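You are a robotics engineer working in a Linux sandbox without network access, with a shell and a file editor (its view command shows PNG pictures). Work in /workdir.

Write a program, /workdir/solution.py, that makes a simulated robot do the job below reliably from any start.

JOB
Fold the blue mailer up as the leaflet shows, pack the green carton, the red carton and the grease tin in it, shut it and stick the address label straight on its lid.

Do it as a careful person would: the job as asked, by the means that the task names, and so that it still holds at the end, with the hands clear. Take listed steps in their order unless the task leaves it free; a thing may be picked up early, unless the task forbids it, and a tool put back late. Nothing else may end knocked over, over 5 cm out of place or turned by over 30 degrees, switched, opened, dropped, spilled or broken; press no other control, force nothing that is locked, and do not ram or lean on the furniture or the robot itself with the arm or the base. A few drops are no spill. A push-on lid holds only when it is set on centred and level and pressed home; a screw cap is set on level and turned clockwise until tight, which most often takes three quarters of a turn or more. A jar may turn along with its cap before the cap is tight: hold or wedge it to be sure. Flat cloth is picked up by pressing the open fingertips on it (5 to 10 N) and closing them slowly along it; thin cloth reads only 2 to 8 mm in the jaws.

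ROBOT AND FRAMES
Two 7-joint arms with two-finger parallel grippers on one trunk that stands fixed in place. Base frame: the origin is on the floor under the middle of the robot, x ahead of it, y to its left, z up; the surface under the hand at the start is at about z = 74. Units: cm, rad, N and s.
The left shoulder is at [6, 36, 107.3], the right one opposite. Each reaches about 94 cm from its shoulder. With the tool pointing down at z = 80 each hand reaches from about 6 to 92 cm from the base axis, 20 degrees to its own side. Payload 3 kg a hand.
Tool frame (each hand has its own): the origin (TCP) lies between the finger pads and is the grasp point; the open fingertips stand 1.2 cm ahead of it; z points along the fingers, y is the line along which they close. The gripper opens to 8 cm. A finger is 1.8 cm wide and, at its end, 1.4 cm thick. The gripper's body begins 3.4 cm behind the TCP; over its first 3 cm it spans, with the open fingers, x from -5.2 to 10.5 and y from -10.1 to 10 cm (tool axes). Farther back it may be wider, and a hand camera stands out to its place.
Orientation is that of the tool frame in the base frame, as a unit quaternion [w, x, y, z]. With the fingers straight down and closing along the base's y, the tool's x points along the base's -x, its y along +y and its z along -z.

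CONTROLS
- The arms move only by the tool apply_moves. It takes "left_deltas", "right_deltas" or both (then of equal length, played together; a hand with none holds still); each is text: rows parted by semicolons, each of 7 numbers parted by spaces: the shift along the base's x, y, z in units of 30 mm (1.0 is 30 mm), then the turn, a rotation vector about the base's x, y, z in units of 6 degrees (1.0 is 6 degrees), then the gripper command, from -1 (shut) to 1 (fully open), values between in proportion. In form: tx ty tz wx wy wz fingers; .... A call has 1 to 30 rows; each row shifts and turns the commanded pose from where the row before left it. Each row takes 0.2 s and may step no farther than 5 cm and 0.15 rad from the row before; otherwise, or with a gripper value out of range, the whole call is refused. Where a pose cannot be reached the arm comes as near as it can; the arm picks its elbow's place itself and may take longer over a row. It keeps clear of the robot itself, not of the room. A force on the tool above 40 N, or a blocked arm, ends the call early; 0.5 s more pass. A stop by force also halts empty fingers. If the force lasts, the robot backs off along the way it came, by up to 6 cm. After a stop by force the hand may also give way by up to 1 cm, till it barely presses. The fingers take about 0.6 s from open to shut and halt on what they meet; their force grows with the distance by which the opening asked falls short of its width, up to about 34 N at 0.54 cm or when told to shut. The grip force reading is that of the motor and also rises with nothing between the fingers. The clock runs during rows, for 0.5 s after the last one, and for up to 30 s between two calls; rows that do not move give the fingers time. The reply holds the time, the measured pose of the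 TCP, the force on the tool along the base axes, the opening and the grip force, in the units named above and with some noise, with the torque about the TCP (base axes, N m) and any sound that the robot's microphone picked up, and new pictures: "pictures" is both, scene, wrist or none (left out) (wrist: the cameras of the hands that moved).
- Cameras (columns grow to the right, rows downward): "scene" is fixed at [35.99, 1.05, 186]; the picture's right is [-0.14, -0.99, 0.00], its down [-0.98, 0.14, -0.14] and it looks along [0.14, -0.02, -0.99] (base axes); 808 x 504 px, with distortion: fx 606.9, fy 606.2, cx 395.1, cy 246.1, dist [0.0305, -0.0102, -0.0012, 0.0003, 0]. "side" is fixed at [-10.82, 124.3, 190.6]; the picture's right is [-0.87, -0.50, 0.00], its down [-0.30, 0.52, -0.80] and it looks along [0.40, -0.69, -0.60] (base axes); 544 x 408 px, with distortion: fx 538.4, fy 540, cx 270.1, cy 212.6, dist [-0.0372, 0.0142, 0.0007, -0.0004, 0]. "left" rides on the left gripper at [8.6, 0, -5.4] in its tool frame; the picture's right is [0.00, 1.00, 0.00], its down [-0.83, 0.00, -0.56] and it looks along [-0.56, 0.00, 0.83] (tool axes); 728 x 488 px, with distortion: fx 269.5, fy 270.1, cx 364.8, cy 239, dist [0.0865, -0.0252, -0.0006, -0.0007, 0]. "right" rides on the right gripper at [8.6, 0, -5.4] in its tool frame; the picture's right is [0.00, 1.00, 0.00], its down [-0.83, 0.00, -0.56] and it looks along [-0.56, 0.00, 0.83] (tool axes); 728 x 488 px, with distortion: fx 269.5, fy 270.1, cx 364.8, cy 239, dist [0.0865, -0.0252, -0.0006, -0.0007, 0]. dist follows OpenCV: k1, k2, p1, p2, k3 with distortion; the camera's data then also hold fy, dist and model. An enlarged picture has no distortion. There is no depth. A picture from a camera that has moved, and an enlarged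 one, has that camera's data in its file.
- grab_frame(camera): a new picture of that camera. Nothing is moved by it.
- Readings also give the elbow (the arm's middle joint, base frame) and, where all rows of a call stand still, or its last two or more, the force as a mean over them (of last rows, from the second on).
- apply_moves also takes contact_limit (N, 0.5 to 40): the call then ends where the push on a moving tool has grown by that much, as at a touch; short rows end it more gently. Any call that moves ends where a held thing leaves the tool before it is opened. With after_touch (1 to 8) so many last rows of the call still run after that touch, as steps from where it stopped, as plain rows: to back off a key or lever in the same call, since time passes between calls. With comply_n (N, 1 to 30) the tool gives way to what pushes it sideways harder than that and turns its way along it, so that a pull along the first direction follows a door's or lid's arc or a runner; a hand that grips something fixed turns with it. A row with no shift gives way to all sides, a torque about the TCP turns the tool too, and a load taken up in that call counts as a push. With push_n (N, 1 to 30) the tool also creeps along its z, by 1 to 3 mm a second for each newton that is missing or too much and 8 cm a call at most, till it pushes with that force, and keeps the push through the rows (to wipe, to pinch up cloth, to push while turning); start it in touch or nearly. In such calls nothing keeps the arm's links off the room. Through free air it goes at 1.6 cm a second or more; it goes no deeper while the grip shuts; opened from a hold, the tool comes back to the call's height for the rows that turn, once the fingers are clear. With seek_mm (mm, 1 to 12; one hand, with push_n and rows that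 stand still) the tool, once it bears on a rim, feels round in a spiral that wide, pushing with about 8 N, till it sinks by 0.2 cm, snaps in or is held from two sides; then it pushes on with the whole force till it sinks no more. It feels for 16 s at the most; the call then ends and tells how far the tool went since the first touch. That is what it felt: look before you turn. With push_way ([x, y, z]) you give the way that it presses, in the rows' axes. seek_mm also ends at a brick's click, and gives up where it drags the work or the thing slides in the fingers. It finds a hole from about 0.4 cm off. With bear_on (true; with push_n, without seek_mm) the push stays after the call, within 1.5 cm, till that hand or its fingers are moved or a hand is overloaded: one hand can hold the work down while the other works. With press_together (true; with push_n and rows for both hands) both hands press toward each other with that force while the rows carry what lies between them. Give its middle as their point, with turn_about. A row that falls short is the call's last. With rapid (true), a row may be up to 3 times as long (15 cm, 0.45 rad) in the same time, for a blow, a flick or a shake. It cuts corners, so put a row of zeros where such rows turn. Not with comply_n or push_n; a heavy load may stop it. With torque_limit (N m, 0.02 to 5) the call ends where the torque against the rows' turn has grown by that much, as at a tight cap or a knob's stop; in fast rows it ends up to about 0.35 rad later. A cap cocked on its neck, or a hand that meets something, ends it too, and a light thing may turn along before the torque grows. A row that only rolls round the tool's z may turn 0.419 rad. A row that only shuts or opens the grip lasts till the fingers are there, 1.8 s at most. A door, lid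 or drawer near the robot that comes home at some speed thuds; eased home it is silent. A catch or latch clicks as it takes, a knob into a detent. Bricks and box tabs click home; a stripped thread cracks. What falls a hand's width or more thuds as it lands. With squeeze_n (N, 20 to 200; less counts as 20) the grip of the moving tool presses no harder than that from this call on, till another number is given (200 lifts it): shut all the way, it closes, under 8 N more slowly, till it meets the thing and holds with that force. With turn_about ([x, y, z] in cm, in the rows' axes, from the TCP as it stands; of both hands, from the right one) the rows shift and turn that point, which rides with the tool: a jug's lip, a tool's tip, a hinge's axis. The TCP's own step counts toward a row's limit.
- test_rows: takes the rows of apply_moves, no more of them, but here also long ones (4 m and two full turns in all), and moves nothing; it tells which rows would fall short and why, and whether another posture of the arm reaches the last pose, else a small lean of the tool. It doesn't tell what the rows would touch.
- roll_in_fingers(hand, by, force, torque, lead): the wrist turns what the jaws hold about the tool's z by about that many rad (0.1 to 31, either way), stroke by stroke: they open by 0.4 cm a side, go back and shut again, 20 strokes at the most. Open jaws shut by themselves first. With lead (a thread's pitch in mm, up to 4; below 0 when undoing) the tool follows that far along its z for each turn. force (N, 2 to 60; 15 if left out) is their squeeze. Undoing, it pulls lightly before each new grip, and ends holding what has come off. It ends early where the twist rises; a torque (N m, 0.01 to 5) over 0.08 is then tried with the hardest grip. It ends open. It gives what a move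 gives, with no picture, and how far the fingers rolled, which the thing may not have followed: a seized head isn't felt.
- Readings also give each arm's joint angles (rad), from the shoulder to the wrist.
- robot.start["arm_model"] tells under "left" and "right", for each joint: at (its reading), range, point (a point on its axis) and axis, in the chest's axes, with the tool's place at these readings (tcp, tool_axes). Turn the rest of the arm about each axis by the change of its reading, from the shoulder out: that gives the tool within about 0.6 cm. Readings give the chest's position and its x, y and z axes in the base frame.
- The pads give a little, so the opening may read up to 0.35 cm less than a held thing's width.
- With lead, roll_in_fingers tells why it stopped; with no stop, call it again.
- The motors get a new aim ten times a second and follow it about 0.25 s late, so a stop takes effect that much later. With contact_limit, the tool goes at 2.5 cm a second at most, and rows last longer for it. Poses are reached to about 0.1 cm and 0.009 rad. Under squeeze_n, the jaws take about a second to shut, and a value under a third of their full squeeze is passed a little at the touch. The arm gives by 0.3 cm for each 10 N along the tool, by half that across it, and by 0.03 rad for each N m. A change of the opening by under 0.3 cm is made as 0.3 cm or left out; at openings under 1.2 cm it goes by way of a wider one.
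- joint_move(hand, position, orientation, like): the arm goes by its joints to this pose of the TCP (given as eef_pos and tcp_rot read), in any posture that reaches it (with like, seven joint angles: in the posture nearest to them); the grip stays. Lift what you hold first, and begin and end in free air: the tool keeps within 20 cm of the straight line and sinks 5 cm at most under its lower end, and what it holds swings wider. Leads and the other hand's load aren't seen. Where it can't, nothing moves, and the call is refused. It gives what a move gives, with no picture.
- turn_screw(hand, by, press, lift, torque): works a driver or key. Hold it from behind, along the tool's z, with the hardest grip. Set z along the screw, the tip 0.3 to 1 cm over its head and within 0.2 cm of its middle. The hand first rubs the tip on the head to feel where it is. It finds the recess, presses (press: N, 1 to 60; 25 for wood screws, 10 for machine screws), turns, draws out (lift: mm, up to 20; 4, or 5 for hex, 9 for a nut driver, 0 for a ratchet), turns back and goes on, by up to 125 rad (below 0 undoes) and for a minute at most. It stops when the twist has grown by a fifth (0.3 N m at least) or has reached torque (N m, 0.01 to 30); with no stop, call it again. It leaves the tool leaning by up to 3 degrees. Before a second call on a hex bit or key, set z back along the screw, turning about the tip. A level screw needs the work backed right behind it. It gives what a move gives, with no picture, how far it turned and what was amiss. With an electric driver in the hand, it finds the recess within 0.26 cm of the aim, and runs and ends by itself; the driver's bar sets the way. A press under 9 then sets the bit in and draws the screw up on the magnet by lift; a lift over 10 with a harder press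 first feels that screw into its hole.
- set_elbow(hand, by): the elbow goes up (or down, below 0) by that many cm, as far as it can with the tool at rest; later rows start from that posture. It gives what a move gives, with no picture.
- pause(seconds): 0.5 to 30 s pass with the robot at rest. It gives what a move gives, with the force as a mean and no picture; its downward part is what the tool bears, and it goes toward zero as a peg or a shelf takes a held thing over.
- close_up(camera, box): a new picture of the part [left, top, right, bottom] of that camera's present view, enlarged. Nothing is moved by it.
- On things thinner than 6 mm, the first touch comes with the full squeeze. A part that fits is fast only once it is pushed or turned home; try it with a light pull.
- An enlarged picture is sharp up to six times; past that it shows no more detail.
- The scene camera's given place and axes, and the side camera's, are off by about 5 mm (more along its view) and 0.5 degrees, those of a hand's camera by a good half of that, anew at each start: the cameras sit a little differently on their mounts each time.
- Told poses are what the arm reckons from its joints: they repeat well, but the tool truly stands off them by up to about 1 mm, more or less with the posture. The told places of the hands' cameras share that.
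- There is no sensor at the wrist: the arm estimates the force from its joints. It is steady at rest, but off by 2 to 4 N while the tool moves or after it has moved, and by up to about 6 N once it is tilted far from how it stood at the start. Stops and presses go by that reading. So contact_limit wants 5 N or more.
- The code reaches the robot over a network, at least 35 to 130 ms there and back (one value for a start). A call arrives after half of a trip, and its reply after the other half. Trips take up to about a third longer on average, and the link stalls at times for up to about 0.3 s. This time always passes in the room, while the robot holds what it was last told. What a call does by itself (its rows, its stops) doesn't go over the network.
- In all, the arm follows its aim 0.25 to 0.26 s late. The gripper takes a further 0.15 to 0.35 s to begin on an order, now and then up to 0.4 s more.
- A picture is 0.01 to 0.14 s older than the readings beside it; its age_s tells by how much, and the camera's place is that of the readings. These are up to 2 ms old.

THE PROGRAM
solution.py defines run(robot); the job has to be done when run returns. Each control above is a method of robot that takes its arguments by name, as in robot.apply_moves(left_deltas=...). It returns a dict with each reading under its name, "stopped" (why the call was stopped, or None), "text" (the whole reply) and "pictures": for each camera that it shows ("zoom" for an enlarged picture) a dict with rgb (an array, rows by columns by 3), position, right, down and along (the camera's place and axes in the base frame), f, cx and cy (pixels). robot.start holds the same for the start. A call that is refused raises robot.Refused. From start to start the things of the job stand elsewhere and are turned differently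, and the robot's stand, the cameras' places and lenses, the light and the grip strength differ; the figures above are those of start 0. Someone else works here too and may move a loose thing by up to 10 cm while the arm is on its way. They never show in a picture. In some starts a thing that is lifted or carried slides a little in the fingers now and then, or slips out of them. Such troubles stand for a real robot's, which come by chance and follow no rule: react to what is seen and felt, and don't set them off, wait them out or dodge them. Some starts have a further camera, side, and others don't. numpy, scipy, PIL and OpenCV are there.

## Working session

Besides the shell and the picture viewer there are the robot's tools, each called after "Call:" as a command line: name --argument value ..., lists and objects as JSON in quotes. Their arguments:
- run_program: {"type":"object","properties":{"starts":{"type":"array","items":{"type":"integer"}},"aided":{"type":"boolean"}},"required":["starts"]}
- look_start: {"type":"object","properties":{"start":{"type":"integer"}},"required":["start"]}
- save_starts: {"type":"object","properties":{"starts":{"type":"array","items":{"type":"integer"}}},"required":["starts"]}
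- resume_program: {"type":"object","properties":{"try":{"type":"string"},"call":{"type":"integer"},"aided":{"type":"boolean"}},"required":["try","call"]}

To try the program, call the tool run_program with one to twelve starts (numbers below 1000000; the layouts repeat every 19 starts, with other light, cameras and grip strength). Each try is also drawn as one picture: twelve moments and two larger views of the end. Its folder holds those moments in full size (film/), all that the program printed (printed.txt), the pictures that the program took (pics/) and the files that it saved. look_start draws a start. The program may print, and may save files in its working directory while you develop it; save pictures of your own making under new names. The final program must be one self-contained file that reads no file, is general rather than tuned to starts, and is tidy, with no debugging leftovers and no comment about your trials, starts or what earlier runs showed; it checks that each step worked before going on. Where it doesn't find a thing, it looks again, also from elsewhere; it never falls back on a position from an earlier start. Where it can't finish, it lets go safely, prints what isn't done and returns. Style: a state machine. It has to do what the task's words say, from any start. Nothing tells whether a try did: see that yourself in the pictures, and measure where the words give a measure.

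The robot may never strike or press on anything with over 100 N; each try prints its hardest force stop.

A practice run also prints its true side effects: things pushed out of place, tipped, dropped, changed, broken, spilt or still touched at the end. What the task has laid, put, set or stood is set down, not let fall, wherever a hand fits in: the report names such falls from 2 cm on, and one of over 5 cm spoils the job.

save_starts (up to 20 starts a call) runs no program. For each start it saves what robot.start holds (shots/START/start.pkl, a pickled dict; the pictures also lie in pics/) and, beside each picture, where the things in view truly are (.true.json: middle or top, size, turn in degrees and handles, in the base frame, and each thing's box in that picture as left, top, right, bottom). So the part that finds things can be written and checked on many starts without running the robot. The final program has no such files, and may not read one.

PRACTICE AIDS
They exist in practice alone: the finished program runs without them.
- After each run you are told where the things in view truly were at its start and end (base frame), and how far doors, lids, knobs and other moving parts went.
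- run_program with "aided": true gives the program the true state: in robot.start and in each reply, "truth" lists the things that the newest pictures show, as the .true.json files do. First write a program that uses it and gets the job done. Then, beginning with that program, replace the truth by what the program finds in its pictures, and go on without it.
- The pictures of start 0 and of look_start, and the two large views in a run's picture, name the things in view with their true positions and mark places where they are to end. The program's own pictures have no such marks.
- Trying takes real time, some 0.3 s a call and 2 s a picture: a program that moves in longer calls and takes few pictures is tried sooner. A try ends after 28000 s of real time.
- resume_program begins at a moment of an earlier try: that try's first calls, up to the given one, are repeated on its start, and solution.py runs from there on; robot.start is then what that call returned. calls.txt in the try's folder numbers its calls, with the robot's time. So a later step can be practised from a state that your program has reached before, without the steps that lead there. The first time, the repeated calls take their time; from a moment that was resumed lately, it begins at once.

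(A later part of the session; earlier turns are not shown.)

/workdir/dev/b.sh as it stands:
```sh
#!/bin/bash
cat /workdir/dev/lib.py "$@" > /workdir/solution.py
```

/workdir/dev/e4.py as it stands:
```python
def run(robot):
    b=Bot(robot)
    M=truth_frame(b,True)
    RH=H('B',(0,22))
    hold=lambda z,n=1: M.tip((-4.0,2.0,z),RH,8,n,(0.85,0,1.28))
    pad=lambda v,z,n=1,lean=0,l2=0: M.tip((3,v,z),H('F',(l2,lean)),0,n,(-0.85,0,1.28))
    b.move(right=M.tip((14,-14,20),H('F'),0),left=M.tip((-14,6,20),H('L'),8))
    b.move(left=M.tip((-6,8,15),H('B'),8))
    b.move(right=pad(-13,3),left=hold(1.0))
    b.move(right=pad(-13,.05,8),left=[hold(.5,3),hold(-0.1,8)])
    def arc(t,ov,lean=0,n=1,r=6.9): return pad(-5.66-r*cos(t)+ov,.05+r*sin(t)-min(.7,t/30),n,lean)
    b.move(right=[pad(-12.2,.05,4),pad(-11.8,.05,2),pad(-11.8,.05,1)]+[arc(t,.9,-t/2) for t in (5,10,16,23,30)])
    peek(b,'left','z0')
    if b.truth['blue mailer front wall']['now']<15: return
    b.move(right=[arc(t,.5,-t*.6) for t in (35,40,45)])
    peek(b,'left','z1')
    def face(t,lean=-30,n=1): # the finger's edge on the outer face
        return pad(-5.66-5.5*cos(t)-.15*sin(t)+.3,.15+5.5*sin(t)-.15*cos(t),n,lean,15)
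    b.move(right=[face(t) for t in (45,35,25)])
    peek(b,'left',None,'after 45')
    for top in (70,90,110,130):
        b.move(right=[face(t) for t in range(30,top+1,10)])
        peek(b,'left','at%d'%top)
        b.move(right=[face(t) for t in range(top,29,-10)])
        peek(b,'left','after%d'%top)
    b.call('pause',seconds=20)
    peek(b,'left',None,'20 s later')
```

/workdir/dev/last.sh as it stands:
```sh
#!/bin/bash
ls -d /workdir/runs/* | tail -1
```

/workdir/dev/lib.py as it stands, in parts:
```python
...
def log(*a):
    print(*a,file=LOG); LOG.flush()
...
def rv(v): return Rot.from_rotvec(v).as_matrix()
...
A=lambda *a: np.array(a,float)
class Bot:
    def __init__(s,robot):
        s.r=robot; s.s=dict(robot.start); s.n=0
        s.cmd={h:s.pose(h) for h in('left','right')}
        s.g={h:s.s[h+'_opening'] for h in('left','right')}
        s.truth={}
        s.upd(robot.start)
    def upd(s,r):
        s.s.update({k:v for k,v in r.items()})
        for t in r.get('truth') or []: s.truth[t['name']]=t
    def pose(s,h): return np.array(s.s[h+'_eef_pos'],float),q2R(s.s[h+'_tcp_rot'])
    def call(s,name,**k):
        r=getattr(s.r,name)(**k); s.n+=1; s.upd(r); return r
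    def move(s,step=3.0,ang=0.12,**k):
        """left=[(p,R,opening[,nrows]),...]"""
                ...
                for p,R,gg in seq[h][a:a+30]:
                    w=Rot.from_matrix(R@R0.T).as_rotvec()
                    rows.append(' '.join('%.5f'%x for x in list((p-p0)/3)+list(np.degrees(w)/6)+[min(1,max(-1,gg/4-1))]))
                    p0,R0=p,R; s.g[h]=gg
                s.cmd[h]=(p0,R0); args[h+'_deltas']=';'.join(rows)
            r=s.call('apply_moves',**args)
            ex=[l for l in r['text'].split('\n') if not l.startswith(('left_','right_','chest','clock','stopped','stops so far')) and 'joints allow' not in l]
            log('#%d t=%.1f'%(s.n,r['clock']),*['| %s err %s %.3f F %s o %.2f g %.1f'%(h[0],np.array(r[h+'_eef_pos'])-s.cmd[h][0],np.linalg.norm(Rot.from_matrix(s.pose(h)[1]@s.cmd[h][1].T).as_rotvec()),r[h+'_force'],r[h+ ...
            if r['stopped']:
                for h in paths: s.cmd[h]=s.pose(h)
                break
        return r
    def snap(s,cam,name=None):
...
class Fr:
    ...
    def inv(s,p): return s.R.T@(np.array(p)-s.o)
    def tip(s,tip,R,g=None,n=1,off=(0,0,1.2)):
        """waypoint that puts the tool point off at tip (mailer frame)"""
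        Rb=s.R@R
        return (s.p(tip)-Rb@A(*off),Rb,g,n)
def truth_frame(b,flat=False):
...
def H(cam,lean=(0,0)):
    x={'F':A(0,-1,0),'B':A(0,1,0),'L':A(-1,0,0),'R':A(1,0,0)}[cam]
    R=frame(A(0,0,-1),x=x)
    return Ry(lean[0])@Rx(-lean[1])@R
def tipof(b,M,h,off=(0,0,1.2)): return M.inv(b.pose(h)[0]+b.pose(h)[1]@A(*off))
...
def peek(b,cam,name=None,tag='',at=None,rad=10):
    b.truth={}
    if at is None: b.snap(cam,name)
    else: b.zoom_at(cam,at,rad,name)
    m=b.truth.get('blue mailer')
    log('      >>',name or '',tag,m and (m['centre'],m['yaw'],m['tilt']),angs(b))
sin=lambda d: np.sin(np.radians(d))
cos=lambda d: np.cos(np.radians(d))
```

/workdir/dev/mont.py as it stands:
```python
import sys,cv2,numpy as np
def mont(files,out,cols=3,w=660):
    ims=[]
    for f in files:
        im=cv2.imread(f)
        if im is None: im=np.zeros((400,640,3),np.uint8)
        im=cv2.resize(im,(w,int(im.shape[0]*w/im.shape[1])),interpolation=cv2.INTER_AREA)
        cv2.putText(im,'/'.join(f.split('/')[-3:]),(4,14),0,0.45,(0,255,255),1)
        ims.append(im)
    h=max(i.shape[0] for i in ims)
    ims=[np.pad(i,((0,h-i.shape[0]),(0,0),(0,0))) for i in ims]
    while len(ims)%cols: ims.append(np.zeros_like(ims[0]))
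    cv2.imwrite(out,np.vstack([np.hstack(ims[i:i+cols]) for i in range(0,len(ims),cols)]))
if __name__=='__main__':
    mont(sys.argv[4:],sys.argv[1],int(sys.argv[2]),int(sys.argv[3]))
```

Call:
run_program --starts '[9]' --aided true

```text
start 9: the program ran to its end; ended at 14 s after 6 calls; force stops 2, the hardest at 40 N; side effects: none; picture: runs/013_start9/film.png
truly, at the start (base frame, cm): blue mailer middle [46.0, 3.1, 74.1], turned -100.0 degrees; green carton middle [55.3, 35.2, 75.6], turned -85.0 degrees; blue mailer inside top [46.4, 3.0, 74.3], turned -100.0 degrees; red carton middle [47.5, 34.5, 75.6], turned -85.0 degrees; grease tin middle [39.9, 33.9, 75.6], turned -85.0 degrees; address label middle [47.0, -31.1, 81.5], turned -101.0 degrees; order board middle [47.3, 34.5, 74.4], turned -85.0 degrees; orange towel middle [64.8, 56.0, 75.9], its own corners [[61.8, 51.2, 74.3], [56.2, 59.6, 74.3], [59.7, 60.9, 78.0], [77.1, 47.5, 74.3]], 36% lying open; blue mailer right outer wall middle [43.8, -10.0, 74.1], turned to -0.0 degrees (shut 90.0, open 0.0); blue mailer right back ear middle [52.8, -10.3, 74.1], turned to 0.0 degrees (shut 90.0, open 0.0); blue mailer left inner wall middle [49.5, 23.6, 74.1], turned to 0.0 degrees (shut 90.0, open 0.0); blue mailer back wall middle [55.0, 1.5, 74.1], turned to -0.0 degrees (shut 90.0, open 0.0); blue mailer right wall top middle [43.1, -13.8, 74.1], turned to 0.0 degrees (shut 90.0, open 0.0); blue mailer right front ear middle [35.1, -7.3, 74.1], turned to -0.0 degrees (shut 90.0, open 0.0); blue mailer right inner wall middle [42.5, -17.4, 74.1], turned to 0.0 degrees (shut 90.0, open 0.0); blue mailer right lid wing middle [61.9, -11.1, 74.1], turned to 0.0 degrees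 (shut 90.0, open 0.0)
truly, at the end (base frame, cm): blue mailer middle [46.0, 3.1, 74.2], turned -100.0 degrees; green carton middle [55.3, 35.2, 75.6], turned -85.0 degrees; blue mailer inside top [46.4, 3.0, 74.3], turned -100.0 degrees; red carton middle [47.5, 34.5, 75.6], turned -85.0 degrees; grease tin middle [39.9, 33.9, 75.6], turned -85.0 degrees; address label middle [47.0, -31.1, 81.5], turned -101.0 degrees; blue mailer front wall middle [37.0, 4.6, 74.2], turned to -0.8 degrees (shut 90.0, open 0.0); blue mailer back wall middle [55.0, 1.5, 74.2], turned to 0.1 degrees (shut 90.0, open 0.0); blue mailer left outer wall middle [48.2, 16.2, 74.2], turned to -0.0 degrees (shut 90.0, open 0.0); blue mailer right front ear middle [35.1, -7.3, 74.2], turned to 0.2 degrees (shut 90.0, open 0.0); blue mailer left back ear middle [56.8, 13.4, 74.2], turned to 0.0 degrees (shut 90.0, open 0.0); blue mailer left wall top middle [48.9, 19.9, 74.2], turned to -0.0 degrees (shut 90.0, open 0.0); blue mailer left front ear middle [39.2, 16.4, 74.2], turned to 0.0 degrees (shut 90.0, open 0.0); blue mailer left inner wall middle [49.5, 23.6, 74.2], turned to -0.0 degrees (shut 90.0, open 0.0); blue mailer right outer wall middle [43.8, -10.0, 74.2], turned to -0.0 degrees (shut 90.0, open 0.0); blue mailer lid middle [63.8, 0.0, 74.2], turned to 0.1 degrees (shut 90.0, open 0.0)
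truly, parts that move: blue mailer right outer wall turns from 90 (shut) to 0 (open) degrees: -0 at the start, -0 to -0 on the way, -0 at the end; blue mailer right back ear turns from 90 (shut) to 0 (open) degrees: 0 at the start, 0 to 0 on the way, 0 at the end; blue mailer left inner wall turns from 90 (shut) to 0 (open) degrees: 0 at the start, 0 to 0 on the way, -0 at the end; blue mailer back wall turns from 90 (shut) to 0 (open) degrees: -0 at the start, -0 to 0.1 on the way, 0.1 at the end; blue mailer right wall top turns from 90 (shut) to 0 (open) degrees: 0 at the start, 0 to 0 on the way, 0 at the end; blue mailer right front ear turns from 90 (shut) to 0 (open) degrees: -0 at the start, -0 to 0.2 on the way, 0.2 at the end; blue mailer right inner wall turns from 90 (shut) to 0 (open) degrees: 0 at the start, 0 to 0 on the way, 0 at the end; blue mailer right lid wing turns from 90 (shut) to 0 (open) degrees: 0 at the start, 0 to 0 on the way, 0 at the end
```

```bash
cd /workdir; d=$(dev/last.sh); tail -n +4 $d/log.txt | cut -c1-230
```

```text
#4 t=11.5 | l err [-0.12 -0.03  0.47] 0.003 F [-1.1, 0.8, 1.5] o 8.01 g 0.0 | r err [-0.02 -0.12  0.13] 0.004 F [0.9, 1.1, 0.5] o 0.99 g 0.0 stopped in row 10 (right hand): the force on the tool passed its limit at 40 N (the readi
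#5 t=13.4 | r err [-1.47  0.29 -2.26] 0.256 F [0.2, -2.0, 6.0] o 0.60 g 0.4 stopped in row 4 (right hand): the force on the tool passed its limit at 40 N (the readings are
      >> z0  ([46.0, 3.1, 74.2], -100.0, 0) F=-0.8
```

```bash
cd /workdir; python3 - <<'E'
s=open('dev/e4.py').read()
s=s.replace("b.move(right=pad(-13,.05,8),left=[hold(.5,3),hold(-0.1,8)])","b.move(right=[pad(-13,.4,4),pad(-13,.4,2),pad(-13,.1,8)],left=[hold(.55,4),hold(.55,2),hold(-0.1,12)])")
s=s.replace("pad(-12.2,.05,4),pad(-11.8,.05,2),pad(-11.8,.05,1)","pad(-12.2,.1,8),pad(-11.8,.1,2),pad(-11.8,.1,1)").replace(".05+r*sin(t)",".1+r*sin(t)")
open('dev/e4.py','w').write(s)
E
dev/b.sh dev/e4.py
```

```text
(no output)
```

Call:
run_program --starts '[9]' --aided true

```text
start 9: the program ran to its end; ended at 17 s after 6 calls; force stops 0; side effects: order box is still touched; picture: runs/014_start9/film.png
truly, at the start (base frame, cm): blue mailer middle [46.0, 3.1, 74.1], turned -100.0 degrees; green carton middle [55.3, 35.2, 75.6], turned -85.0 degrees; blue mailer inside top [46.4, 3.0, 74.3], turned -100.0 degrees; red carton middle [47.5, 34.5, 75.6], turned -85.0 degrees; grease tin middle [39.9, 33.9, 75.6], turned -85.0 degrees; address label middle [47.0, -31.1, 81.5], turned -101.0 degrees; order board middle [47.3, 34.5, 74.4], turned -85.0 degrees; orange towel middle [64.8, 56.0, 75.9], its own corners [[61.8, 51.2, 74.3], [56.2, 59.6, 74.3], [59.7, 60.9, 78.0], [77.1, 47.5, 74.3]], 36% lying open; blue mailer right outer wall middle [43.8, -10.0, 74.1], turned to -0.0 degrees (shut 90.0, open 0.0); blue mailer right back ear middle [52.8, -10.3, 74.1], turned to 0.0 degrees (shut 90.0, open 0.0); blue mailer left inner wall middle [49.5, 23.6, 74.1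], turned to 0.0 degrees (shut 90.0, open 0.0); blue mailer back wall middle [55.0, 1.5, 74.1], turned to -0.0 degrees (shut 90.0, open 0.0); blue mailer right wall top middle [43.1, -13.8, 74.1], turned to 0.0 degrees (shut 90.0, open 0.0); blue mailer right front ear middle [35.1, -7.3, 74.1], turned to -0.0 degrees (shut 90.0, open 0.0); blue mailer right inner wall middle [42.5, -17.4, 74.1], turned to 0.0 degrees (shut 90.0, open 0.0); blue mailer right lid wing middle [61.9, -11.1, 74.1], turned to 0.0 degrees (shut 90.0, open 0.0)
truly, at the end (base frame, cm): blue mailer middle [46.5, 3.0, 74.1], turned -99.0 degrees; green carton middle [55.3, 35.2, 75.6], turned -85.0 degrees; blue mailer inside top [46.9, 2.9, 74.3], turned -99.0 degrees; red carton middle [47.5, 34.5, 75.6], turned -85.0 degrees; grease tin middle [39.9, 33.9, 75.6], turned -85.0 degrees; address label middle [47.0, -31.1, 81.5], turned -101.0 degrees; blue mailer front wall middle [37.5, 4.3, 74.2], turned to 1.2 degrees (shut 90.0, open 0.0); blue mailer back wall middle [55.5, 1.6, 74.1], turned to 0.0 degrees (shut 90.0, open 0.0); blue mailer left outer wall middle [48.5, 16.1, 74.1], turned to 0.0 degrees (shut 90.0, open 0.0); blue mailer right front ear middle [35.8, -7.5, 74.2], turned to 0.0 degrees (shut 90.0, open 0.0); blue mailer left back ear middle [57.2, 13.5, 74.2], turned to 0.0 degrees (shut 90.0, open 0.0); blue mailer left front ear middle [39.5, 16.2, 74.2], turned to 0.0 degrees (shut 90.0, open 0.0); blue mailer left wall top middle [49.1, 19.9, 74.2], turned to -0.0 degrees (shut 90.0, open 0.0); blue mailer right outer wall middle [44.5, -10.2, 74.2], turned to 0.0 degrees (shut 90.0, open 0.0); blue mailer left inner wall middle [49.7, 23.5, 74.2], turned to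 -0.0 degrees (shut 90.0, open 0.0); blue mailer lid middle [64.4, 0.2, 74.2], turned to -0.0 degrees (shut 90.0, open 0.0)
truly, parts that move: blue mailer right outer wall turns from 90 (shut) to 0 (open) degrees: -0 at the start, -0 to -0 on the way, 0 at the end; blue mailer right back ear turns from 90 (shut) to 0 (open) degrees: 0 at the start, 0 to 0 on the way, 0 at the end; blue mailer left inner wall turns from 90 (shut) to 0 (open) degrees: 0 at the start, 0 to 0 on the way, -0 at the end; blue mailer back wall turns from 90 (shut) to 0 (open) degrees: -0 at the start, -0 to -0 on the way, 0 at the end; blue mailer right wall top turns from 90 (shut) to 0 (open) degrees: 0 at the start, 0 to 0 on the way, 0 at the end; blue mailer right front ear turns from 90 (shut) to 0 (open) degrees: -0 at the start, -0 to -0 on the way, 0 at the end; blue mailer right inner wall turns from 90 (shut) to 0 (open) degrees: 0 at the start, 0 to 0 on the way, 0 at the end; blue mailer right lid wing turns from 90 (shut) to 0 (open) degrees: 0 at the start, 0 to 0 on the way, 0 at the end
```

```bash
cd /workdir; d=$(dev/last.sh); tail -n +4 $d/log.txt | cut -c1-230
```

```text
#4 t=13.3 | l err [-0.12  0.    0.39] 0.005 F [-5.7, 3.9, 16.2] o 8.01 g 0.0 | r err [-0.08  0.    0.07] 0.003 F [0.9, -0.2, -0.3] o 0.00 g 32.8 
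#5 t=17.1 | r err [-0.05 -0.02  0.  ] 0.005 F [-0.4, 0.2, -0.1] o 0.00 g 32.8 
      >> z0  ([46.5, 3.0, 74.1], -99.0, 0) F=1.2
```

```bash
cd /workdir; cat > dev/e5.py <<'E'
def nip(b,M,h,E,d,cam,press,close,top,n,look,name,second=None):
    """E: point on the free edge, d: inward direction, cam: side for the camera"""
    E=A(E[0],E[1],0); d=A(d[0],d[1],0); Z=A(0,0,1)
    R0=H(cam); sg=np.sign(R0[:,1]@d); ax=np.cross(Z,d)
    def W(th,g,z,s,n=1):
        return M.tip(E+d*(s+1.5)+Z*z,rv(ax*np.radians(th))@R0,g,n,(0,sg*(g/2+1.5),1.28))
    b.move(**{h:[W(-1,8,12,7.8),W(-1,8,.7,7.8),W(-1,8,.6,7.8,2),W(-1,8,.3-press,7.8,16)]})
    s=7.8-(8-close)/2+0.1
    b.move(**{h:[W(-1,close,.3-press,s,3),W(-1,close,.3-press,s,3)]})
    b.move(**{h:[W(top,close,.3-press-.1,s,1)[:3]+(1,)][:0]+[W(-1+(top+1)*i/n,close,.3-press-.1*min(1,i/3),s) for i in range(1,n+1)]})
    peek(b,look,name+'a',at=M.p(E+Z),rad=8)
    if second:
        b.move(**{h:[W(top+(second[0]-top)*i/8,second[1],.3-press-.1,s) for i in range(1,9)]})
        peek(b,look,name+'b',at=M.p(E+Z),rad=8)
    p,R=b.cmd[h]
    b.move(**{h:[(p+A(0,0,.6),R,8,3),(p+A(0,0,12),R,8)]})
    peek(b,look,name+'c',at=M.p(E+Z),rad=8)
def run(robot):
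    b=Bot(robot)
    M=truth_frame(b,True)
    b.move(right=M.tip((14,-9,20),H('R'),8),left=M.tip((-30,0,25),H('L'),8))
    nip(b,M,'right',(4,-12.55),(0,1),'R',.45,7.0,25,12,'right','f',(40,5.5))
    M=truth_frame(b)
    nip(b,M,'right',(0,29.75),(0,-1),'R',.45,7.0,25,12,'right','t',(40,5.5))
    M=truth_frame(b)
    b.move(right=M.tip((20,0,20),H('F'),8))
    nip(b,M,'right',(24.0,0),(-1,0),'F',.45,7.0,25,12,'right','i',(40,5.5))
E
dev/b.sh dev/e5.py
```

```text
(no output)
```

Call:
run_program --starts '[9]' --aided true

```text
start 9: the program ran to its end; ended at 53 s after 27 calls; force stops 3, the hardest at 48 N; side effects: order box right side is still touched; picture: runs/015_start9/film.png
truly, at the start (base frame, cm): blue mailer middle [46.0, 3.1, 74.1], turned -100.0 degrees; green carton middle [55.3, 35.2, 75.6], turned -85.0 degrees; blue mailer inside top [46.4, 3.0, 74.3], turned -100.0 degrees; red carton middle [47.5, 34.5, 75.6], turned -85.0 degrees; grease tin middle [39.9, 33.9, 75.6], turned -85.0 degrees; address label middle [47.0, -31.1, 81.5], turned -101.0 degrees; order board middle [47.3, 34.5, 74.4], turned -85.0 degrees; orange towel middle [64.8, 56.0, 75.9], its own corners [[61.8, 51.2, 74.3], [56.2, 59.6, 74.3], [59.7, 60.9, 78.0], [77.1, 47.5, 74.3]], 36% lying open; blue mailer right outer wall middle [43.8, -10.0, 74.1], turned to -0.0 degrees (shut 90.0, open 0.0); blue mailer right back ear middle [52.8, -10.3, 74.1], turned to 0.0 degrees (shut 90.0, open 0.0); blue mailer left inner wall middle [49.5, 23.6, 74.1], turned to 0.0 degrees (shut 90.0, open 0.0); blue mailer back wall middle [55.0, 1.5, 74.1], turned to -0.0 degrees (shut 90.0, open 0.0); blue mailer right wall top middle [43.1, -13.8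, 74.1], turned to 0.0 degrees (shut 90.0, open 0.0); blue mailer right front ear middle [35.1, -7.3, 74.1], turned to -0.0 degrees (shut 90.0, open 0.0); blue mailer right inner wall middle [42.5, -17.4, 74.1], turned to 0.0 degrees (shut 90.0, open 0.0); blue mailer right lid wing middle [61.9, -11.1, 74.1], turned to 0.0 degrees (shut 90.0, open 0.0)
truly, at the end (base frame, cm): blue mailer middle [46.1, 4.0, 74.1], turned -99.0 degrees; green carton middle [55.3, 35.5, 75.6], turned -86.0 degrees; blue mailer inside top [46.5, 3.9, 74.3], turned -99.0 degrees; red carton middle [47.5, 34.9, 75.6], turned -86.0 degrees; grease tin middle [40.0, 34.3, 75.6], turned -85.0 degrees; address label middle [47.0, -31.1, 81.5], turned -101.0 degrees; blue mailer right wall top middle [43.4, -12.9, 74.2], turned to 1.4 degrees (shut 90.0, open 0.0); blue mailer right inner wall middle [42.8, -16.6, 74.2], turned to -0.3 degrees (shut 90.0, open 0.0); blue mailer right outer wall middle [44.0, -9.2, 74.1], turned to -0.0 degrees (shut 90.0, open 0.0); blue mailer right front ear middle [35.3, -6.4, 74.2], turned to 0.0 degrees (shut 90.0, open 0.0); blue mailer right back ear middle [53.0, -9.3, 74.2], turned to 0.3 degrees (shut 90.0, open 0.0); label feeder middle [51.2, -31.9, 77.7], turned -101.0 degrees; blue mailer right lid wing middle [62.1, -10.0, 74.2], turned to 0.2 degrees (shut 90.0, open 0.0); blue mailer front wall middle [37.2, 5.4, 74.2], turned to 0.6 degrees (shut 90.0, open 0.0); blue mailer back wall middle [55.1, 2.5, 74.2], turned to 0.1 degrees (shut 90.0, open 0.0); order board middle [47.3, 34.9, 74.4], turned -86.0 degrees
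truly, parts that move: blue mailer right outer wall turns from 90 (shut) to 0 (open) degrees: -0 at the start, -0.1 to 0.2 on the way, -0 at the end; blue mailer right back ear turns from 90 (shut) to 0 (open) degrees: 0 at the start, 0 to 0.3 on the way, 0.3 at the end; blue mailer left inner wall turns from 90 (shut) to 0 (open) degrees: 0 at the start, 0 to 0 on the way, -0 at the end; blue mailer back wall turns from 90 (shut) to 0 (open) degrees: -0 at the start, -0.2 to 0.1 on the way, 0.1 at the end; blue mailer right wall top turns from 90 (shut) to 0 (open) degrees: 0 at the start, 0 to 1.4 on the way, 1.4 at the end; blue mailer right front ear turns from 90 (shut) to 0 (open) degrees: -0 at the start, -0 to -0 on the way, 0 at the end; blue mailer right inner wall turns from 90 (shut) to 0 (open) degrees: 0 at the start, -0.3 to 0.5 on the way, -0.3 at the end; blue mailer right lid wing turns from 90 (shut) to 0 (open) degrees: 0 at the start, 0 to 0.2 on the way, 0.2 at the end
```

```bash
cd /workdir; d=$(dev/last.sh); tail -n +2 $d/log.txt | cut -c1-200;  python3 dev/mont.py v/m1.png 3 480 $d/f?.png $d/t?.png $d/i?.png
```

```text
#2 t=9.7 | r err [-0.06  0.1   0.4 ] 0.013 F [-2.6, -2.1, 9.9] o 7.98 g 0.0 
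#3 t=11.7 | r err [-0.08  0.12  0.41] 0.016 F [-2.0, -2.1, 9.5] o 7.02 g 2.7 
#4 t=14.7 | r err [-0.06  0.08  0.27] 0.015 F [-4.7, -2.3, 11.4] o 6.87 g 0.3 
      >> fa  ([46.3, 3.1, 74.1], -100.0, 0) F=0.8
#6 t=15.9 | r err [-1.22  0.31  0.02] 0.259 F [-2.3, -0.9, -0.9] o 6.72 g 0.1 stopped in row 3 (right hand): the force on the tool passed its limit at 40 N (the readings are
      >> fb  ([46.6, 3.0, 74.1], -100.0, 0) F=0.8
#8 t=18.2 | r err [ 0.   -0.08 -0.08] 0.003 F [0.7, 1.0, -0.4] o 8.01 g 0.1 
      >> fc  ([46.7, 3.0, 74.2], -99.0, 0) F=0.8
#10 t=24.9 | r err [ 0.07 -0.04  0.24] 0.009 F [-1.9, -0.5, 6.0] o 8.01 g 0.0 
#11 t=26.3 | r err [ 0.07 -0.03  0.43] 0.009 F [-3.7, -1.5, 9.4] o 8.01 g 0.0 
#12 t=28.5 | r err [ 0.2  -0.    0.43] 0.009 F [1.0, 0.9, 8.5] o 6.99 g 0.2 
#13 t=31.6 | r err [0.21 0.01 0.4 ] 0.013 F [3.4, -1.7, 10.4] o 6.93 g 0.0 
      >> ta  ([46.3, 3.1, 74.2], -99.0, 0) tuck=0.6
#15 t=32.7 | r err [ 1.29 -0.24 -0.02] 0.255 F [0.3, 0.4, 1.0] o 5.52 g 0.0 stopped in row 3 (right hand): the force on the tool passed its limit at 40 N (the readings are
      >> tb  ([46.2, 3.1, 74.2], -99.0, 0) tuck=0.6
#17 t=34.9 | r err [ 0.05 -0.01  0.01] 0.007 F [0.8, -2.0, -0.2] o 8.01 g 0.1 
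      >> tc  ([45.7, 3.2, 74.2], -99.0, 0) tuck=0.6
#19 t=38.4 | r err [-0.03  0.03 -0.01] 0.009 F [0.7, 1.3, -2.6] o 8.01 g 0.0 
#20 t=44.0 | r err [0.04 0.03 0.41] 0.007 F [-0.9, -2.8, 12.8] o 7.95 g 0.0 
#21 t=46.2 | r err [ 0.07 -0.06  0.44] 0.004 F [-3.0, -4.3, 16.0] o 7.08 g 6.2 
#22 t=49.3 | r err [0.12 0.13 0.34] 0.011 F [3.1, -0.3, 8.6] o 6.90 g 0.0 
      >> ia  ([45.9, 3.7, 74.1], -99.0, 0) F=0.7 Rt=1
#24 t=51.6 | r err [ 0.13 -0.    0.33] 0.010 F [2.2, -4.4, 8.5] o 5.37 g 0.1 
      >> ib  ([45.9, 3.6, 74.1], -99.0, 0) F=0.7 Rt=1
#26 t=52.8 | r err [  0.18  -0.42 -10.83] 0.008 F [-0.7, -2.0, 10.1] o 7.86 g 0.0 stopped in row 3 (right hand): the force on the tool passed its limit at 48 N (the readings are
      >> ic  ([46.1, 4.0, 74.1], -99.0, 0) F=0.6 Rt=1.4
```

View /workdir/v/m1.png

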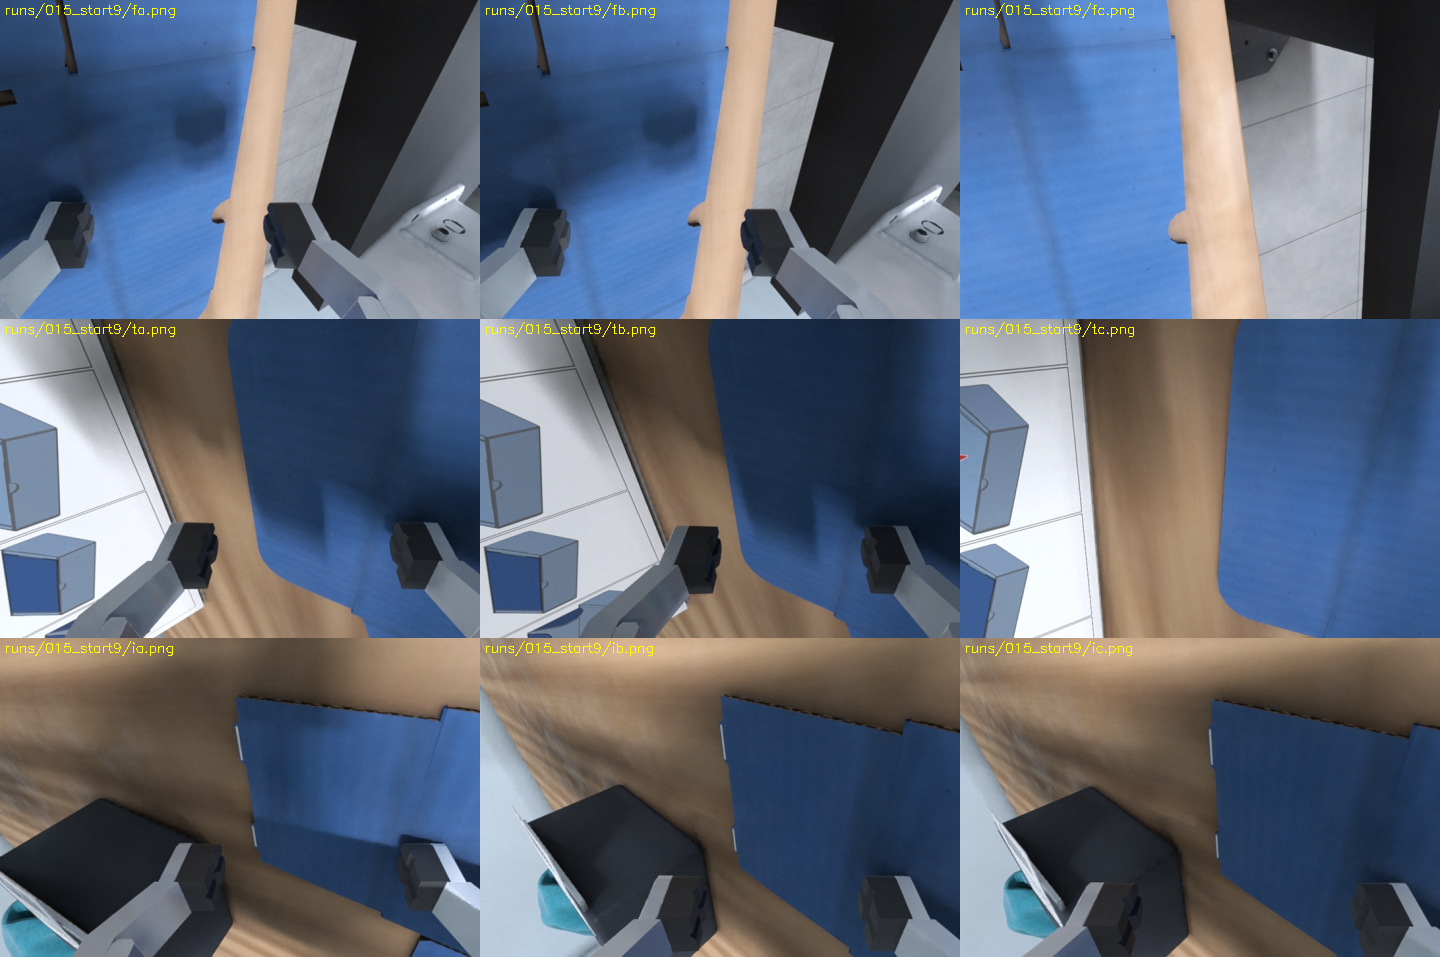

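```bash
cd /workdir; cat > dev/e6.py <<'E'
def run(robot):
    b=Bot(robot)
    M=truth_frame(b,True)
    RH=H('B',(0,22))
    hold=lambda z,n=1,v=2: M.tip((-3.0,v,z),RH,8,n,(0.85,0,1.28))
    pad=lambda v,z,n=1,lean=0,l2=0: M.tip((4,v,z),H('F',(l2,lean)),0,n,(-0.85,0,1.28))
    b.move(right=M.tip((14,-20,20),H('F'),0),left=M.tip((-14,6,20),H('L'),8))
    b.move(left=M.tip((-6,8,15),H('B'),8))
    b.move(left=hold(1.0))
    b.move(left=[hold(.55,4),hold(.55,2),hold(0.1,10)])
    b.move(left=[hold(0.1,20,-4)])
    peek(b,'scene','s0')
    M=truth_frame(b)
    v=tipof(b,M,'left',(0.85,0,1.28)); log(v)
    p,R=b.cmd['left']; b.move(left=[(p-A(0,0,.25),R,8,5)])
    def face(t,lean=-45,n=1,r=5.5): # the finger's edge on the outer face
        return pad(-5.66-r*cos(t)-.15*sin(t),.15+r*sin(t)-.15*cos(t),n,lean,10)
    b.move(right=[pad(-18,4,1,-45),pad(-15,-2.5,1,-45),pad(-11.2,-2.5,4,-45)])
    for t in (-10,0,5,10,20,30,45):
        b.move(right=[face(t,n=3,r=5.8)]*2)
        peek(b,'left','z%d'%t)
    b.move(right=[face(t) for t in (45,35,25,15,5,0)])
    peek(b,'left',None,'after 45')
    for top in (70,90,110,130):
        b.move(right=[face(t) for t in range(10,top+1,10)])
        peek(b,'left','at%d'%top)
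        b.move(right=[face(t) for t in range(top,9,-10)])
        peek(b,'left','after%d'%top)
    b.call('pause',seconds=20)
    peek(b,'left',None,'20 s later')
E
dev/b.sh dev/e6.py
```

```text
(no output)
```

Call:
run_program --starts '[9]' --aided true

```text
start 9: the program ran to its end; ended at 80 s after 42 calls; force stops 0; side effects: order box is still touched; picture: runs/016_start9/film.png
truly, at the start (base frame, cm): blue mailer middle [46.0, 3.1, 74.1], turned -100.0 degrees; green carton middle [55.3, 35.2, 75.6], turned -85.0 degrees; blue mailer inside top [46.4, 3.0, 74.3], turned -100.0 degrees; red carton middle [47.5, 34.5, 75.6], turned -85.0 degrees; grease tin middle [39.9, 33.9, 75.6], turned -85.0 degrees; address label middle [47.0, -31.1, 81.5], turned -101.0 degrees; order board middle [47.3, 34.5, 74.4], turned -85.0 degrees; orange towel middle [64.8, 56.0, 75.9], its own corners [[61.8, 51.2, 74.3], [56.2, 59.6, 74.3], [59.7, 60.9, 78.0], [77.1, 47.5, 74.3]], 36% lying open; blue mailer right outer wall middle [43.8, -10.0, 74.1], turned to -0.0 degrees (shut 90.0, open 0.0); blue mailer right back ear middle [52.8, -10.3, 74.1], turned to 0.0 degrees (shut 90.0, open 0.0); blue mailer left inner wall middle [49.5, 23.6, 74.1], turned to 0.0 degrees (shut 90.0, open 0.0); blue mailer back wall middle [55.0, 1.5, 74.1], turned to -0.0 degrees (shut 90.0, open 0.0); blue mailer right wall top middle [43.1, -13.8, 74.1], turned to 0.0 degrees (shut 90.0, open 0.0); blue mailer right front ear middle [35.1, -7.3, 74.1], turned to -0.0 degrees (shut 90.0, open 0.0); blue mailer right inner wall middle [42.5, -17.4, 74.1], turned to 0.0 degrees (shut 90.0, open 0.0); blue mailer right lid wing middle [61.9, -11.1,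 74.1], turned to 0.0 degrees (shut 90.0, open 0.0)
truly, at the end (base frame, cm): blue mailer middle [42.2, 3.4, 74.1], turned -100.0 degrees; green carton middle [55.3, 35.2, 75.6], turned -85.0 degrees; blue mailer inside top [42.6, 3.4, 74.3], turned -100.0 degrees; red carton middle [47.5, 34.6, 75.6], turned -85.0 degrees; grease tin middle [39.9, 33.9, 75.6], turned -85.0 degrees; address label middle [47.0, -31.1, 81.5], turned -101.0 degrees; blue mailer front wall middle [33.3, 5.0, 74.2], turned to 0.0 degrees (shut 90.0, open 0.0); blue mailer left outer wall middle [44.5, 16.5, 74.1], turned to 0.0 degrees (shut 90.0, open 0.0); blue mailer back wall middle [51.2, 1.8, 74.1], turned to 0.0 degrees (shut 90.0, open 0.0); blue mailer left front ear middle [35.4, 16.8, 74.2], turned to 0.0 degrees (shut 90.0, open 0.0); blue mailer left back ear middle [53.1, 13.7, 74.2], turned to 0.0 degrees (shut 90.0, open 0.0); blue mailer left wall top middle [45.2, 20.3, 74.2], turned to 0.1 degrees (shut 90.0, open 0.0); blue mailer right front ear middle [31.3, -6.9, 74.2], turned to 0.0 degrees (shut 90.0, open 0.0); blue mailer right outer wall middle [39.9, -9.7, 74.1], turned to 0.0 degrees (shut 90.0, open 0.0); blue mailer left inner wall middle [45.8, 23.9, 74.2], turned to 0.0 degrees (shut 90.0, open 0.0); blue mailer right back ear middle [48.9, -10.0, 74.2], turned to 0.0 degrees (shut 90.0, open 0.0)
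truly, parts that move: blue mailer right outer wall turns from 90 (shut) to 0 (open) degrees: -0 at the start, -0 to -0 on the way, 0 at the end; blue mailer right back ear turns from 90 (shut) to 0 (open) degrees: 0 at the start, 0 to 0 on the way, 0 at the end; blue mailer left inner wall turns from 90 (shut) to 0 (open) degrees: 0 at the start, 0 to 0 on the way, 0 at the end; blue mailer back wall turns from 90 (shut) to 0 (open) degrees: -0 at the start, -0 to -0 on the way, 0 at the end; blue mailer right wall top turns from 90 (shut) to 0 (open) degrees: 0 at the start, 0 to 0 on the way, 0 at the end; blue mailer right front ear turns from 90 (shut) to 0 (open) degrees: -0 at the start, -0 to -0 on the way, 0 at the end; blue mailer right inner wall turns from 90 (shut) to 0 (open) degrees: 0 at the start, 0 to 0 on the way, 0 at the end; blue mailer right lid wing turns from 90 (shut) to 0 (open) degrees: 0 at the start, 0 to 0 on the way, 0 at the end
```

```bash
cd /workdir; d=$(dev/last.sh); tail -n +4 $d/log.txt | cut -c1-180
```

```text
#4 t=12.7 | l err [-0.1  -0.02  0.18] 0.002 F [-3.8, 3.0, 9.3] o 7.98 g 0.2 
#5 t=17.3 | l err [-0.01 -0.06  0.18] 0.005 F [2.8, -1.3, 7.6] o 7.98 g 0.0 
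      >> s0  ([42.2, 3.4, 74.1], -100.0, 0) 
[-3.26 -0.24  0.29]
#7 t=19.1 | l err [-0.02 -0.06  0.41] 0.007 F [1.4, -0.5, 14.6] o 7.98 g 0.1 
#8 t=21.3 | r err [-6.43  1.18  5.97] 0.006 F [1.2, 0.8, 2.6] o 0.00 g 32.8  right hand out of reach, approached as far as the arm can: row 8 (row 8: the arm would meet the robot's
#9 t=23.1 | r err [-6.42  1.12  5.98] 0.003 F [1.1, 0.4, -0.3] o 0.00 g 32.2 
      >> z-10  ([42.2, 3.4, 74.1], -100.0, 0) 
#11 t=25.0 | r err [-6.46  1.15  5.92] 0.003 F [1.2, 1.3, 0.5] o 0.00 g 32.2 
      >> z0  ([42.2, 3.4, 74.1], -100.0, 0) 
#13 t=27.1 | r err [-6.48  1.12  5.91] 0.003 F [1.5, -0.1, 1.8] o 0.00 g 32.8 
      >> z5  ([42.2, 3.4, 74.1], -100.0, 0) 
#15 t=29.1 | r err [-6.49  1.21  5.93] 0.003 F [1.6, 0.1, 1.9] o 0.00 g 32.5 
      >> z10  ([42.2, 3.4, 74.1], -100.0, 0) 
#17 t=31.0 | r err [-6.48  1.14  5.88] 0.003 F [1.0, -0.4, 3.0] o 0.00 g 32.7 
      >> z20  ([42.2, 3.4, 74.1], -100.0, 0) 
#19 t=33.0 | r err [-6.48  1.18  5.97] 0.003 F [1.6, 0.6, 2.2] o 0.00 g 32.6 
      >> z30  ([42.2, 3.4, 74.1], -100.0, 0) 
#21 t=34.9 | r err [-6.48  1.19  5.9 ] 0.003 F [0.5, -0.2, 1.4] o 0.00 g 32.6 
      >> z45  ([42.2, 3.4, 74.1], -100.0, 0) 
#23 t=36.8 | r err [-6.5   1.15  5.92] 0.003 F [2.1, 1.6, 0.5] o 0.00 g 32.5 
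      >>  after 45 ([42.2, 3.4, 74.1], -100.0, 0) 
#25 t=39.0 | r err [-6.51  1.19  5.97] 0.004 F [-1.3, 0.8, -0.4] o 0.00 g 33.1 
      >> at70  ([42.2, 3.4, 74.1], -100.0, 0) 
#27 t=41.1 | r err [-6.52  1.19  5.91] 0.002 F [0.4, 1.7, 2.2] o 0.00 g 33.0 
      >> after70  ([42.2, 3.4, 74.1], -100.0, 0) 
#29 t=43.6 | r err [-6.43  1.14  5.92] 0.005 F [1.0, 0.0, 1.4] o 0.00 g 31.9 
      >> at90  ([42.2, 3.4, 74.1], -100.0, 0) 
#31 t=46.2 | r err [-6.52  1.17  5.98] 0.003 F [1.4, 0.3, 0.9] o 0.00 g 33.0 
      >> after90  ([42.2, 3.4, 74.1], -100.0, 0) 
#33 t=49.2 | r err [-6.44  1.15  5.98] 0.003 F [1.2, 0.9, 0.3] o 0.00 g 31.8 
      >> at110  ([42.2, 3.4, 74.1], -100.0, 0) 
#35 t=52.1 | r err [-6.48  1.15  5.92] 0.004 F [3.7, -0.2, 2.6] o 0.00 g 32.3 
      >> after110  ([42.2, 3.4, 74.1], -100.0, 0) 
#37 t=55.5 | r err [-6.48  1.19  5.97] 0.003 F [-0.3, 0.5, 0.7] o 0.00 g 32.2 
      >> at130  ([42.2, 3.4, 74.1], -100.0, 0) 
#39 t=58.8 | r err [-6.51  1.19  5.96] 0.003 F [1.3, 2.4, 1.2] o 0.00 g 32.8 
      >> after130  ([42.2, 3.4, 74.1], -100.0, 0) 
      >>  20 s later ([42.2, 3.4, 74.1], -100.0, 0) 
```

```bash
cd /workdir; python3 - <<'E'
s=open('dev/lib.py').read()
s=s.replace("""            if r['stopped']:
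                for h in paths: s.cmd[h]=s.pose(h)
                break
""","""            s.bad=bool(r['stopped']) or 'out of reach' in r['text'] or any(np.linalg.norm(s.pose(h)[0]-s.cmd[h][0])>.45+.035*np.linalg.norm(r[h+'_force']) for h in paths)
            if s.bad:
                for h in paths: s.cmd[h]=s.pose(h)
                if s.strict and not k.get('contact_limit'): raise Halt()
                break
""").replace("class Bot:\n","class Halt(Exception): pass\nclass Bot:\n    strict=True\n").replace("e[:150]","e[-130:]")
s+='''
def run(robot):
    b=Bot(robot)
    try: main(b)
    except Halt:
        log('HALT'); peek(b,'scene','halt')
'''
open('dev/lib.py','w').write(s)
E
cat > dev/e6.py <<'E'
def main(b):
    M=truth_frame(b,True)
    RH=H('B',(0,22))
    hold=lambda z,n=1,v=2: M.tip((-3.0,v,z),RH,8,n,(0.85,0,1.28))
    pad=lambda v,z,n=1,lean=0,l2=0: M.tip((4,v,z),H('F',(l2,lean)),0,n,(-0.85,0,1.28))
    b.move(right=M.tip((14,-20,20),H('F'),0),left=M.tip((-14,6,20),H('L'),8))
    b.move(left=M.tip((-6,8,15),H('B'),8))
    b.move(left=hold(1.0,1,4))
    b.move(left=[hold(.55,4,4),hold(.55,2,4),hold(0.1,10,4)])
    b.move(left=[hold(0.1,20,-5)])
    peek(b,'scene','s0')
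    M=truth_frame(b)
    b.move(left=[hold(1,3,tipof(b,M,'left',(0.85,0,1.28))[1]),hold(1),hold(.55,4),hold(.55,2),hold(0,12)])
    def face(t,lean=-40,n=1,r=5.5): # the finger's edge on the outer face
        return pad(-5.66-r*cos(t)-.15*sin(t),.15+r*sin(t)-.15*cos(t),n,lean,10)
    b.move(right=[pad(-16,4,1,-40,10),pad(-13.5,-2.0,1,-40,10)])
    for t in (-10,0,5,10,20,30,45):
        b.move(right=[face(t,n=3,r=6.0)]*2)
        peek(b,'left','z%d'%t)
    b.move(right=[face(t) for t in (45,35,25,15,5,0)])
    peek(b,'left',None,'after 45')
    for top in (70,90,110,130):
        b.move(right=[face(t) for t in range(10,top+1,10)])
        peek(b,'left','at%d'%top)
        b.move(right=[face(t) for t in range(top,9,-10)])
        peek(b,'left','after%d'%top)
    b.call('pause',seconds=20)
    peek(b,'left',None,'20 s later')
E
dev/b.sh dev/e6.py
```

```text
(no output)
```

Call:
run_program --starts '[8]' --aided true

```text
start 8: the program ran to its end; ended at 28 s after 10 calls; force stops 1, the hardest at 40 N; side effects: order box is still touched; picture: runs/017_start8/film.png
truly, at the start (base frame, cm): blue mailer middle [56.4, 8.1, 74.1], turned -94.0 degrees; green carton middle [58.7, 38.4, 75.6], turned -177.0 degrees; blue mailer inside top [56.8, 8.0, 74.3], turned -94.0 degrees; red carton middle [58.3, 46.2, 75.6], turned -177.0 degrees; grease tin middle [57.9, 53.8, 75.6], turned -177.0 degrees; address label middle [64.0, -29.9, 81.5], turned -85.0 degrees; blue mailer right wall top middle [55.2, -9.0, 74.1], turned to 0.0 degrees (shut 90.0, open 0.0); blue mailer left inner wall middle [58.0, 28.8, 74.1], turned to 0.0 degrees (shut 90.0, open 0.0); blue mailer right outer wall middle [55.5, -5.2, 74.1], turned to -0.0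 degrees (shut 90.0, open 0.0); blue mailer right front ear middle [46.6, -3.2, 74.1], turned to -0.0 degrees (shut 90.0, open 0.0); blue mailer right inner wall middle [54.9, -12.7, 74.1], turned to 0.0 degrees (shut 90.0, open 0.0); blue mailer left front ear middle [48.4, 20.7, 74.1], turned to -0.0 degrees (shut 90.0, open 0.0); blue mailer left wall top middle [57.7, 25.1, 74.1], turned to 0.0 degrees (shut 90.0, open 0.0); blue mailer left outer wall middle [57.4, 21.3, 74.1], turned to -0.0 degrees (shut 90.0, open 0.0); order board middle [58.3, 46.4, 74.4], turned -177.0 degrees; blue mailer right back ear middle [64.5, -4.6, 74.1], turned to 0.0 degrees (shut 90.0, open 0.0)
truly, at the end (base frame, cm): blue mailer middle [53.3, 8.1, 74.1], turned -93.0 degrees; green carton middle [58.7, 38.4, 75.6], turned -177.0 degrees; blue mailer inside top [53.7, 8.1, 74.3], turned -93.0 degrees; red carton middle [58.3, 46.2, 75.6], turned -177.0 degrees; grease tin middle [57.9, 53.8, 75.6], turned -177.0 degrees; address label middle [64.0, -29.9, 81.5], turned -85.0 degrees; blue mailer front wall middle [44.2, 8.6, 74.2], turned to 0.0 degrees (shut 90.0, open 0.0); blue mailer back wall middle [62.4, 7.6, 74.1], turned to -0.0 degrees (shut 90.0, open 0.0); blue mailer right front ear middle [43.7, -3.4, 74.2], turned to 0.0 degrees (shut 90.0, open 0.0); blue mailer left outer wall middle [54.0, 21.4, 74.2], turned to 0.0 degrees (shut 90.0, open 0.0); blue mailer left back ear middle [62.9, 19.6, 74.2], turned to 0.0 degrees (shut 90.0, open 0.0); blue mailer left front ear middle [45.0, 20.6, 74.2], turned to 0.0 degrees (shut 90.0, open 0.0); blue mailer left wall top middle [54.3, 25.2, 74.2], turned to 0.0 degrees (shut 90.0, open 0.0); blue mailer right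 outer wall middle [52.6, -5.2, 74.1], turned to 0.0 degrees (shut 90.0, open 0.0); blue mailer lid middle [71.3, 7.1, 74.1], turned to 0.0 degrees (shut 90.0, open 0.0); blue mailer right back ear middle [61.6, -4.4, 74.2], turned to 0.0 degrees (shut 90.0, open 0.0)
truly, parts that move: blue mailer right wall top turns from 90 (shut) to 0 (open) degrees: 0 at the start, 0 to 0 on the way, 0 at the end; blue mailer left inner wall turns from 90 (shut) to 0 (open) degrees: 0 at the start, 0 to 0 on the way, -0 at the end; blue mailer right outer wall turns from 90 (shut) to 0 (open) degrees: -0 at the start, -0 to -0 on the way, 0 at the end; blue mailer right front ear turns from 90 (shut) to 0 (open) degrees: -0 at the start, -0 to -0 on the way, 0 at the end; blue mailer right inner wall turns from 90 (shut) to 0 (open) degrees: 0 at the start, 0 to 0 on the way, 0 at the end; blue mailer left front ear turns from 90 (shut) to 0 (open) degrees: -0 at the start, -0 to -0 on the way, 0 at the end; blue mailer left wall top turns from 90 (shut) to 0 (open) degrees: 0 at the start, 0 to 0 on the way, 0 at the end; blue mailer left outer wall turns from 90 (shut) to 0 (open) degrees: -0 at the start, -0 to -0 on the way, 0 at the end
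```

```bash
cd /workdir; d=$(dev/last.sh); tail -n +4 $d/log.txt | cut -c1-220
```

```text
#4 t=12.2 | l err [0.07 0.08 0.17] 0.002 F [-0.2, -1.9, 1.6] o 8.00 g 0.2 
#5 t=16.8 | l err [ 0.02 -0.03  0.18] 0.001 F [0.9, -1.8, 3.0] o 8.00 g 0.0 
      >> s0  ([53.2, 8.1, 74.1], -93.0, 0) 
#7 t=22.0 | l err [0.03 0.01 0.26] 0.003 F [-0.1, 0.1, 5.4] o 8.00 g 0.0 
#8 t=26.8 | r err [-0.04 -0.04  0.05] 0.003 F [-3.0, -1.1, 1.1] o 0.00 g 31.6 
#9 t=28.2 | r err [-1.56 -0.06 -0.64] 0.040 F [-3.7, -1.7, -0.1] o 0.00 g 0.9 stopped in row 5 (right hand): the force on the tool passed its limit at 40 N (the readings are
HALT
      >> halt  ([53.3, 8.1, 74.1], -93.0, 0) 
```

```bash
cd /workdir; python3 - <<'E'
s=open('dev/e6.py').read()
a=s.index("    b.move(left=M.tip((-6,8,15)"); c=s.index("    def face")
s=s[:a]+'''    M0=M
    fl=lambda z,n=1,v=2: M.tip((0,v,z),H('B'),8,n,(0,0,1.28))
    b.move(left=M.tip((-6,8,15),H('B'),8))
    for i in range(3):
        need=8.5+M0.inv(M.o)[1]
        if need<.7: break
        b.move(left=[fl(1.0,1,3),fl(.55,3,3),fl(.55,1,3),fl(.1,10,3),fl(.1,2,3),fl(.1,10,3-need),fl(.1,2,3-need)])
        peek(b,'left')
        b.move(left=fl(2,1,3-need))
        M=truth_frame(b)
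    b.move(left=[hold(2),hold(1),hold(.55,4),hold(.55,2),hold(0,12)])
'''+s[c:]
open('dev/e6.py','w').write(s)
E
dev/b.sh dev/e6.py
```

```text
(no output)
```

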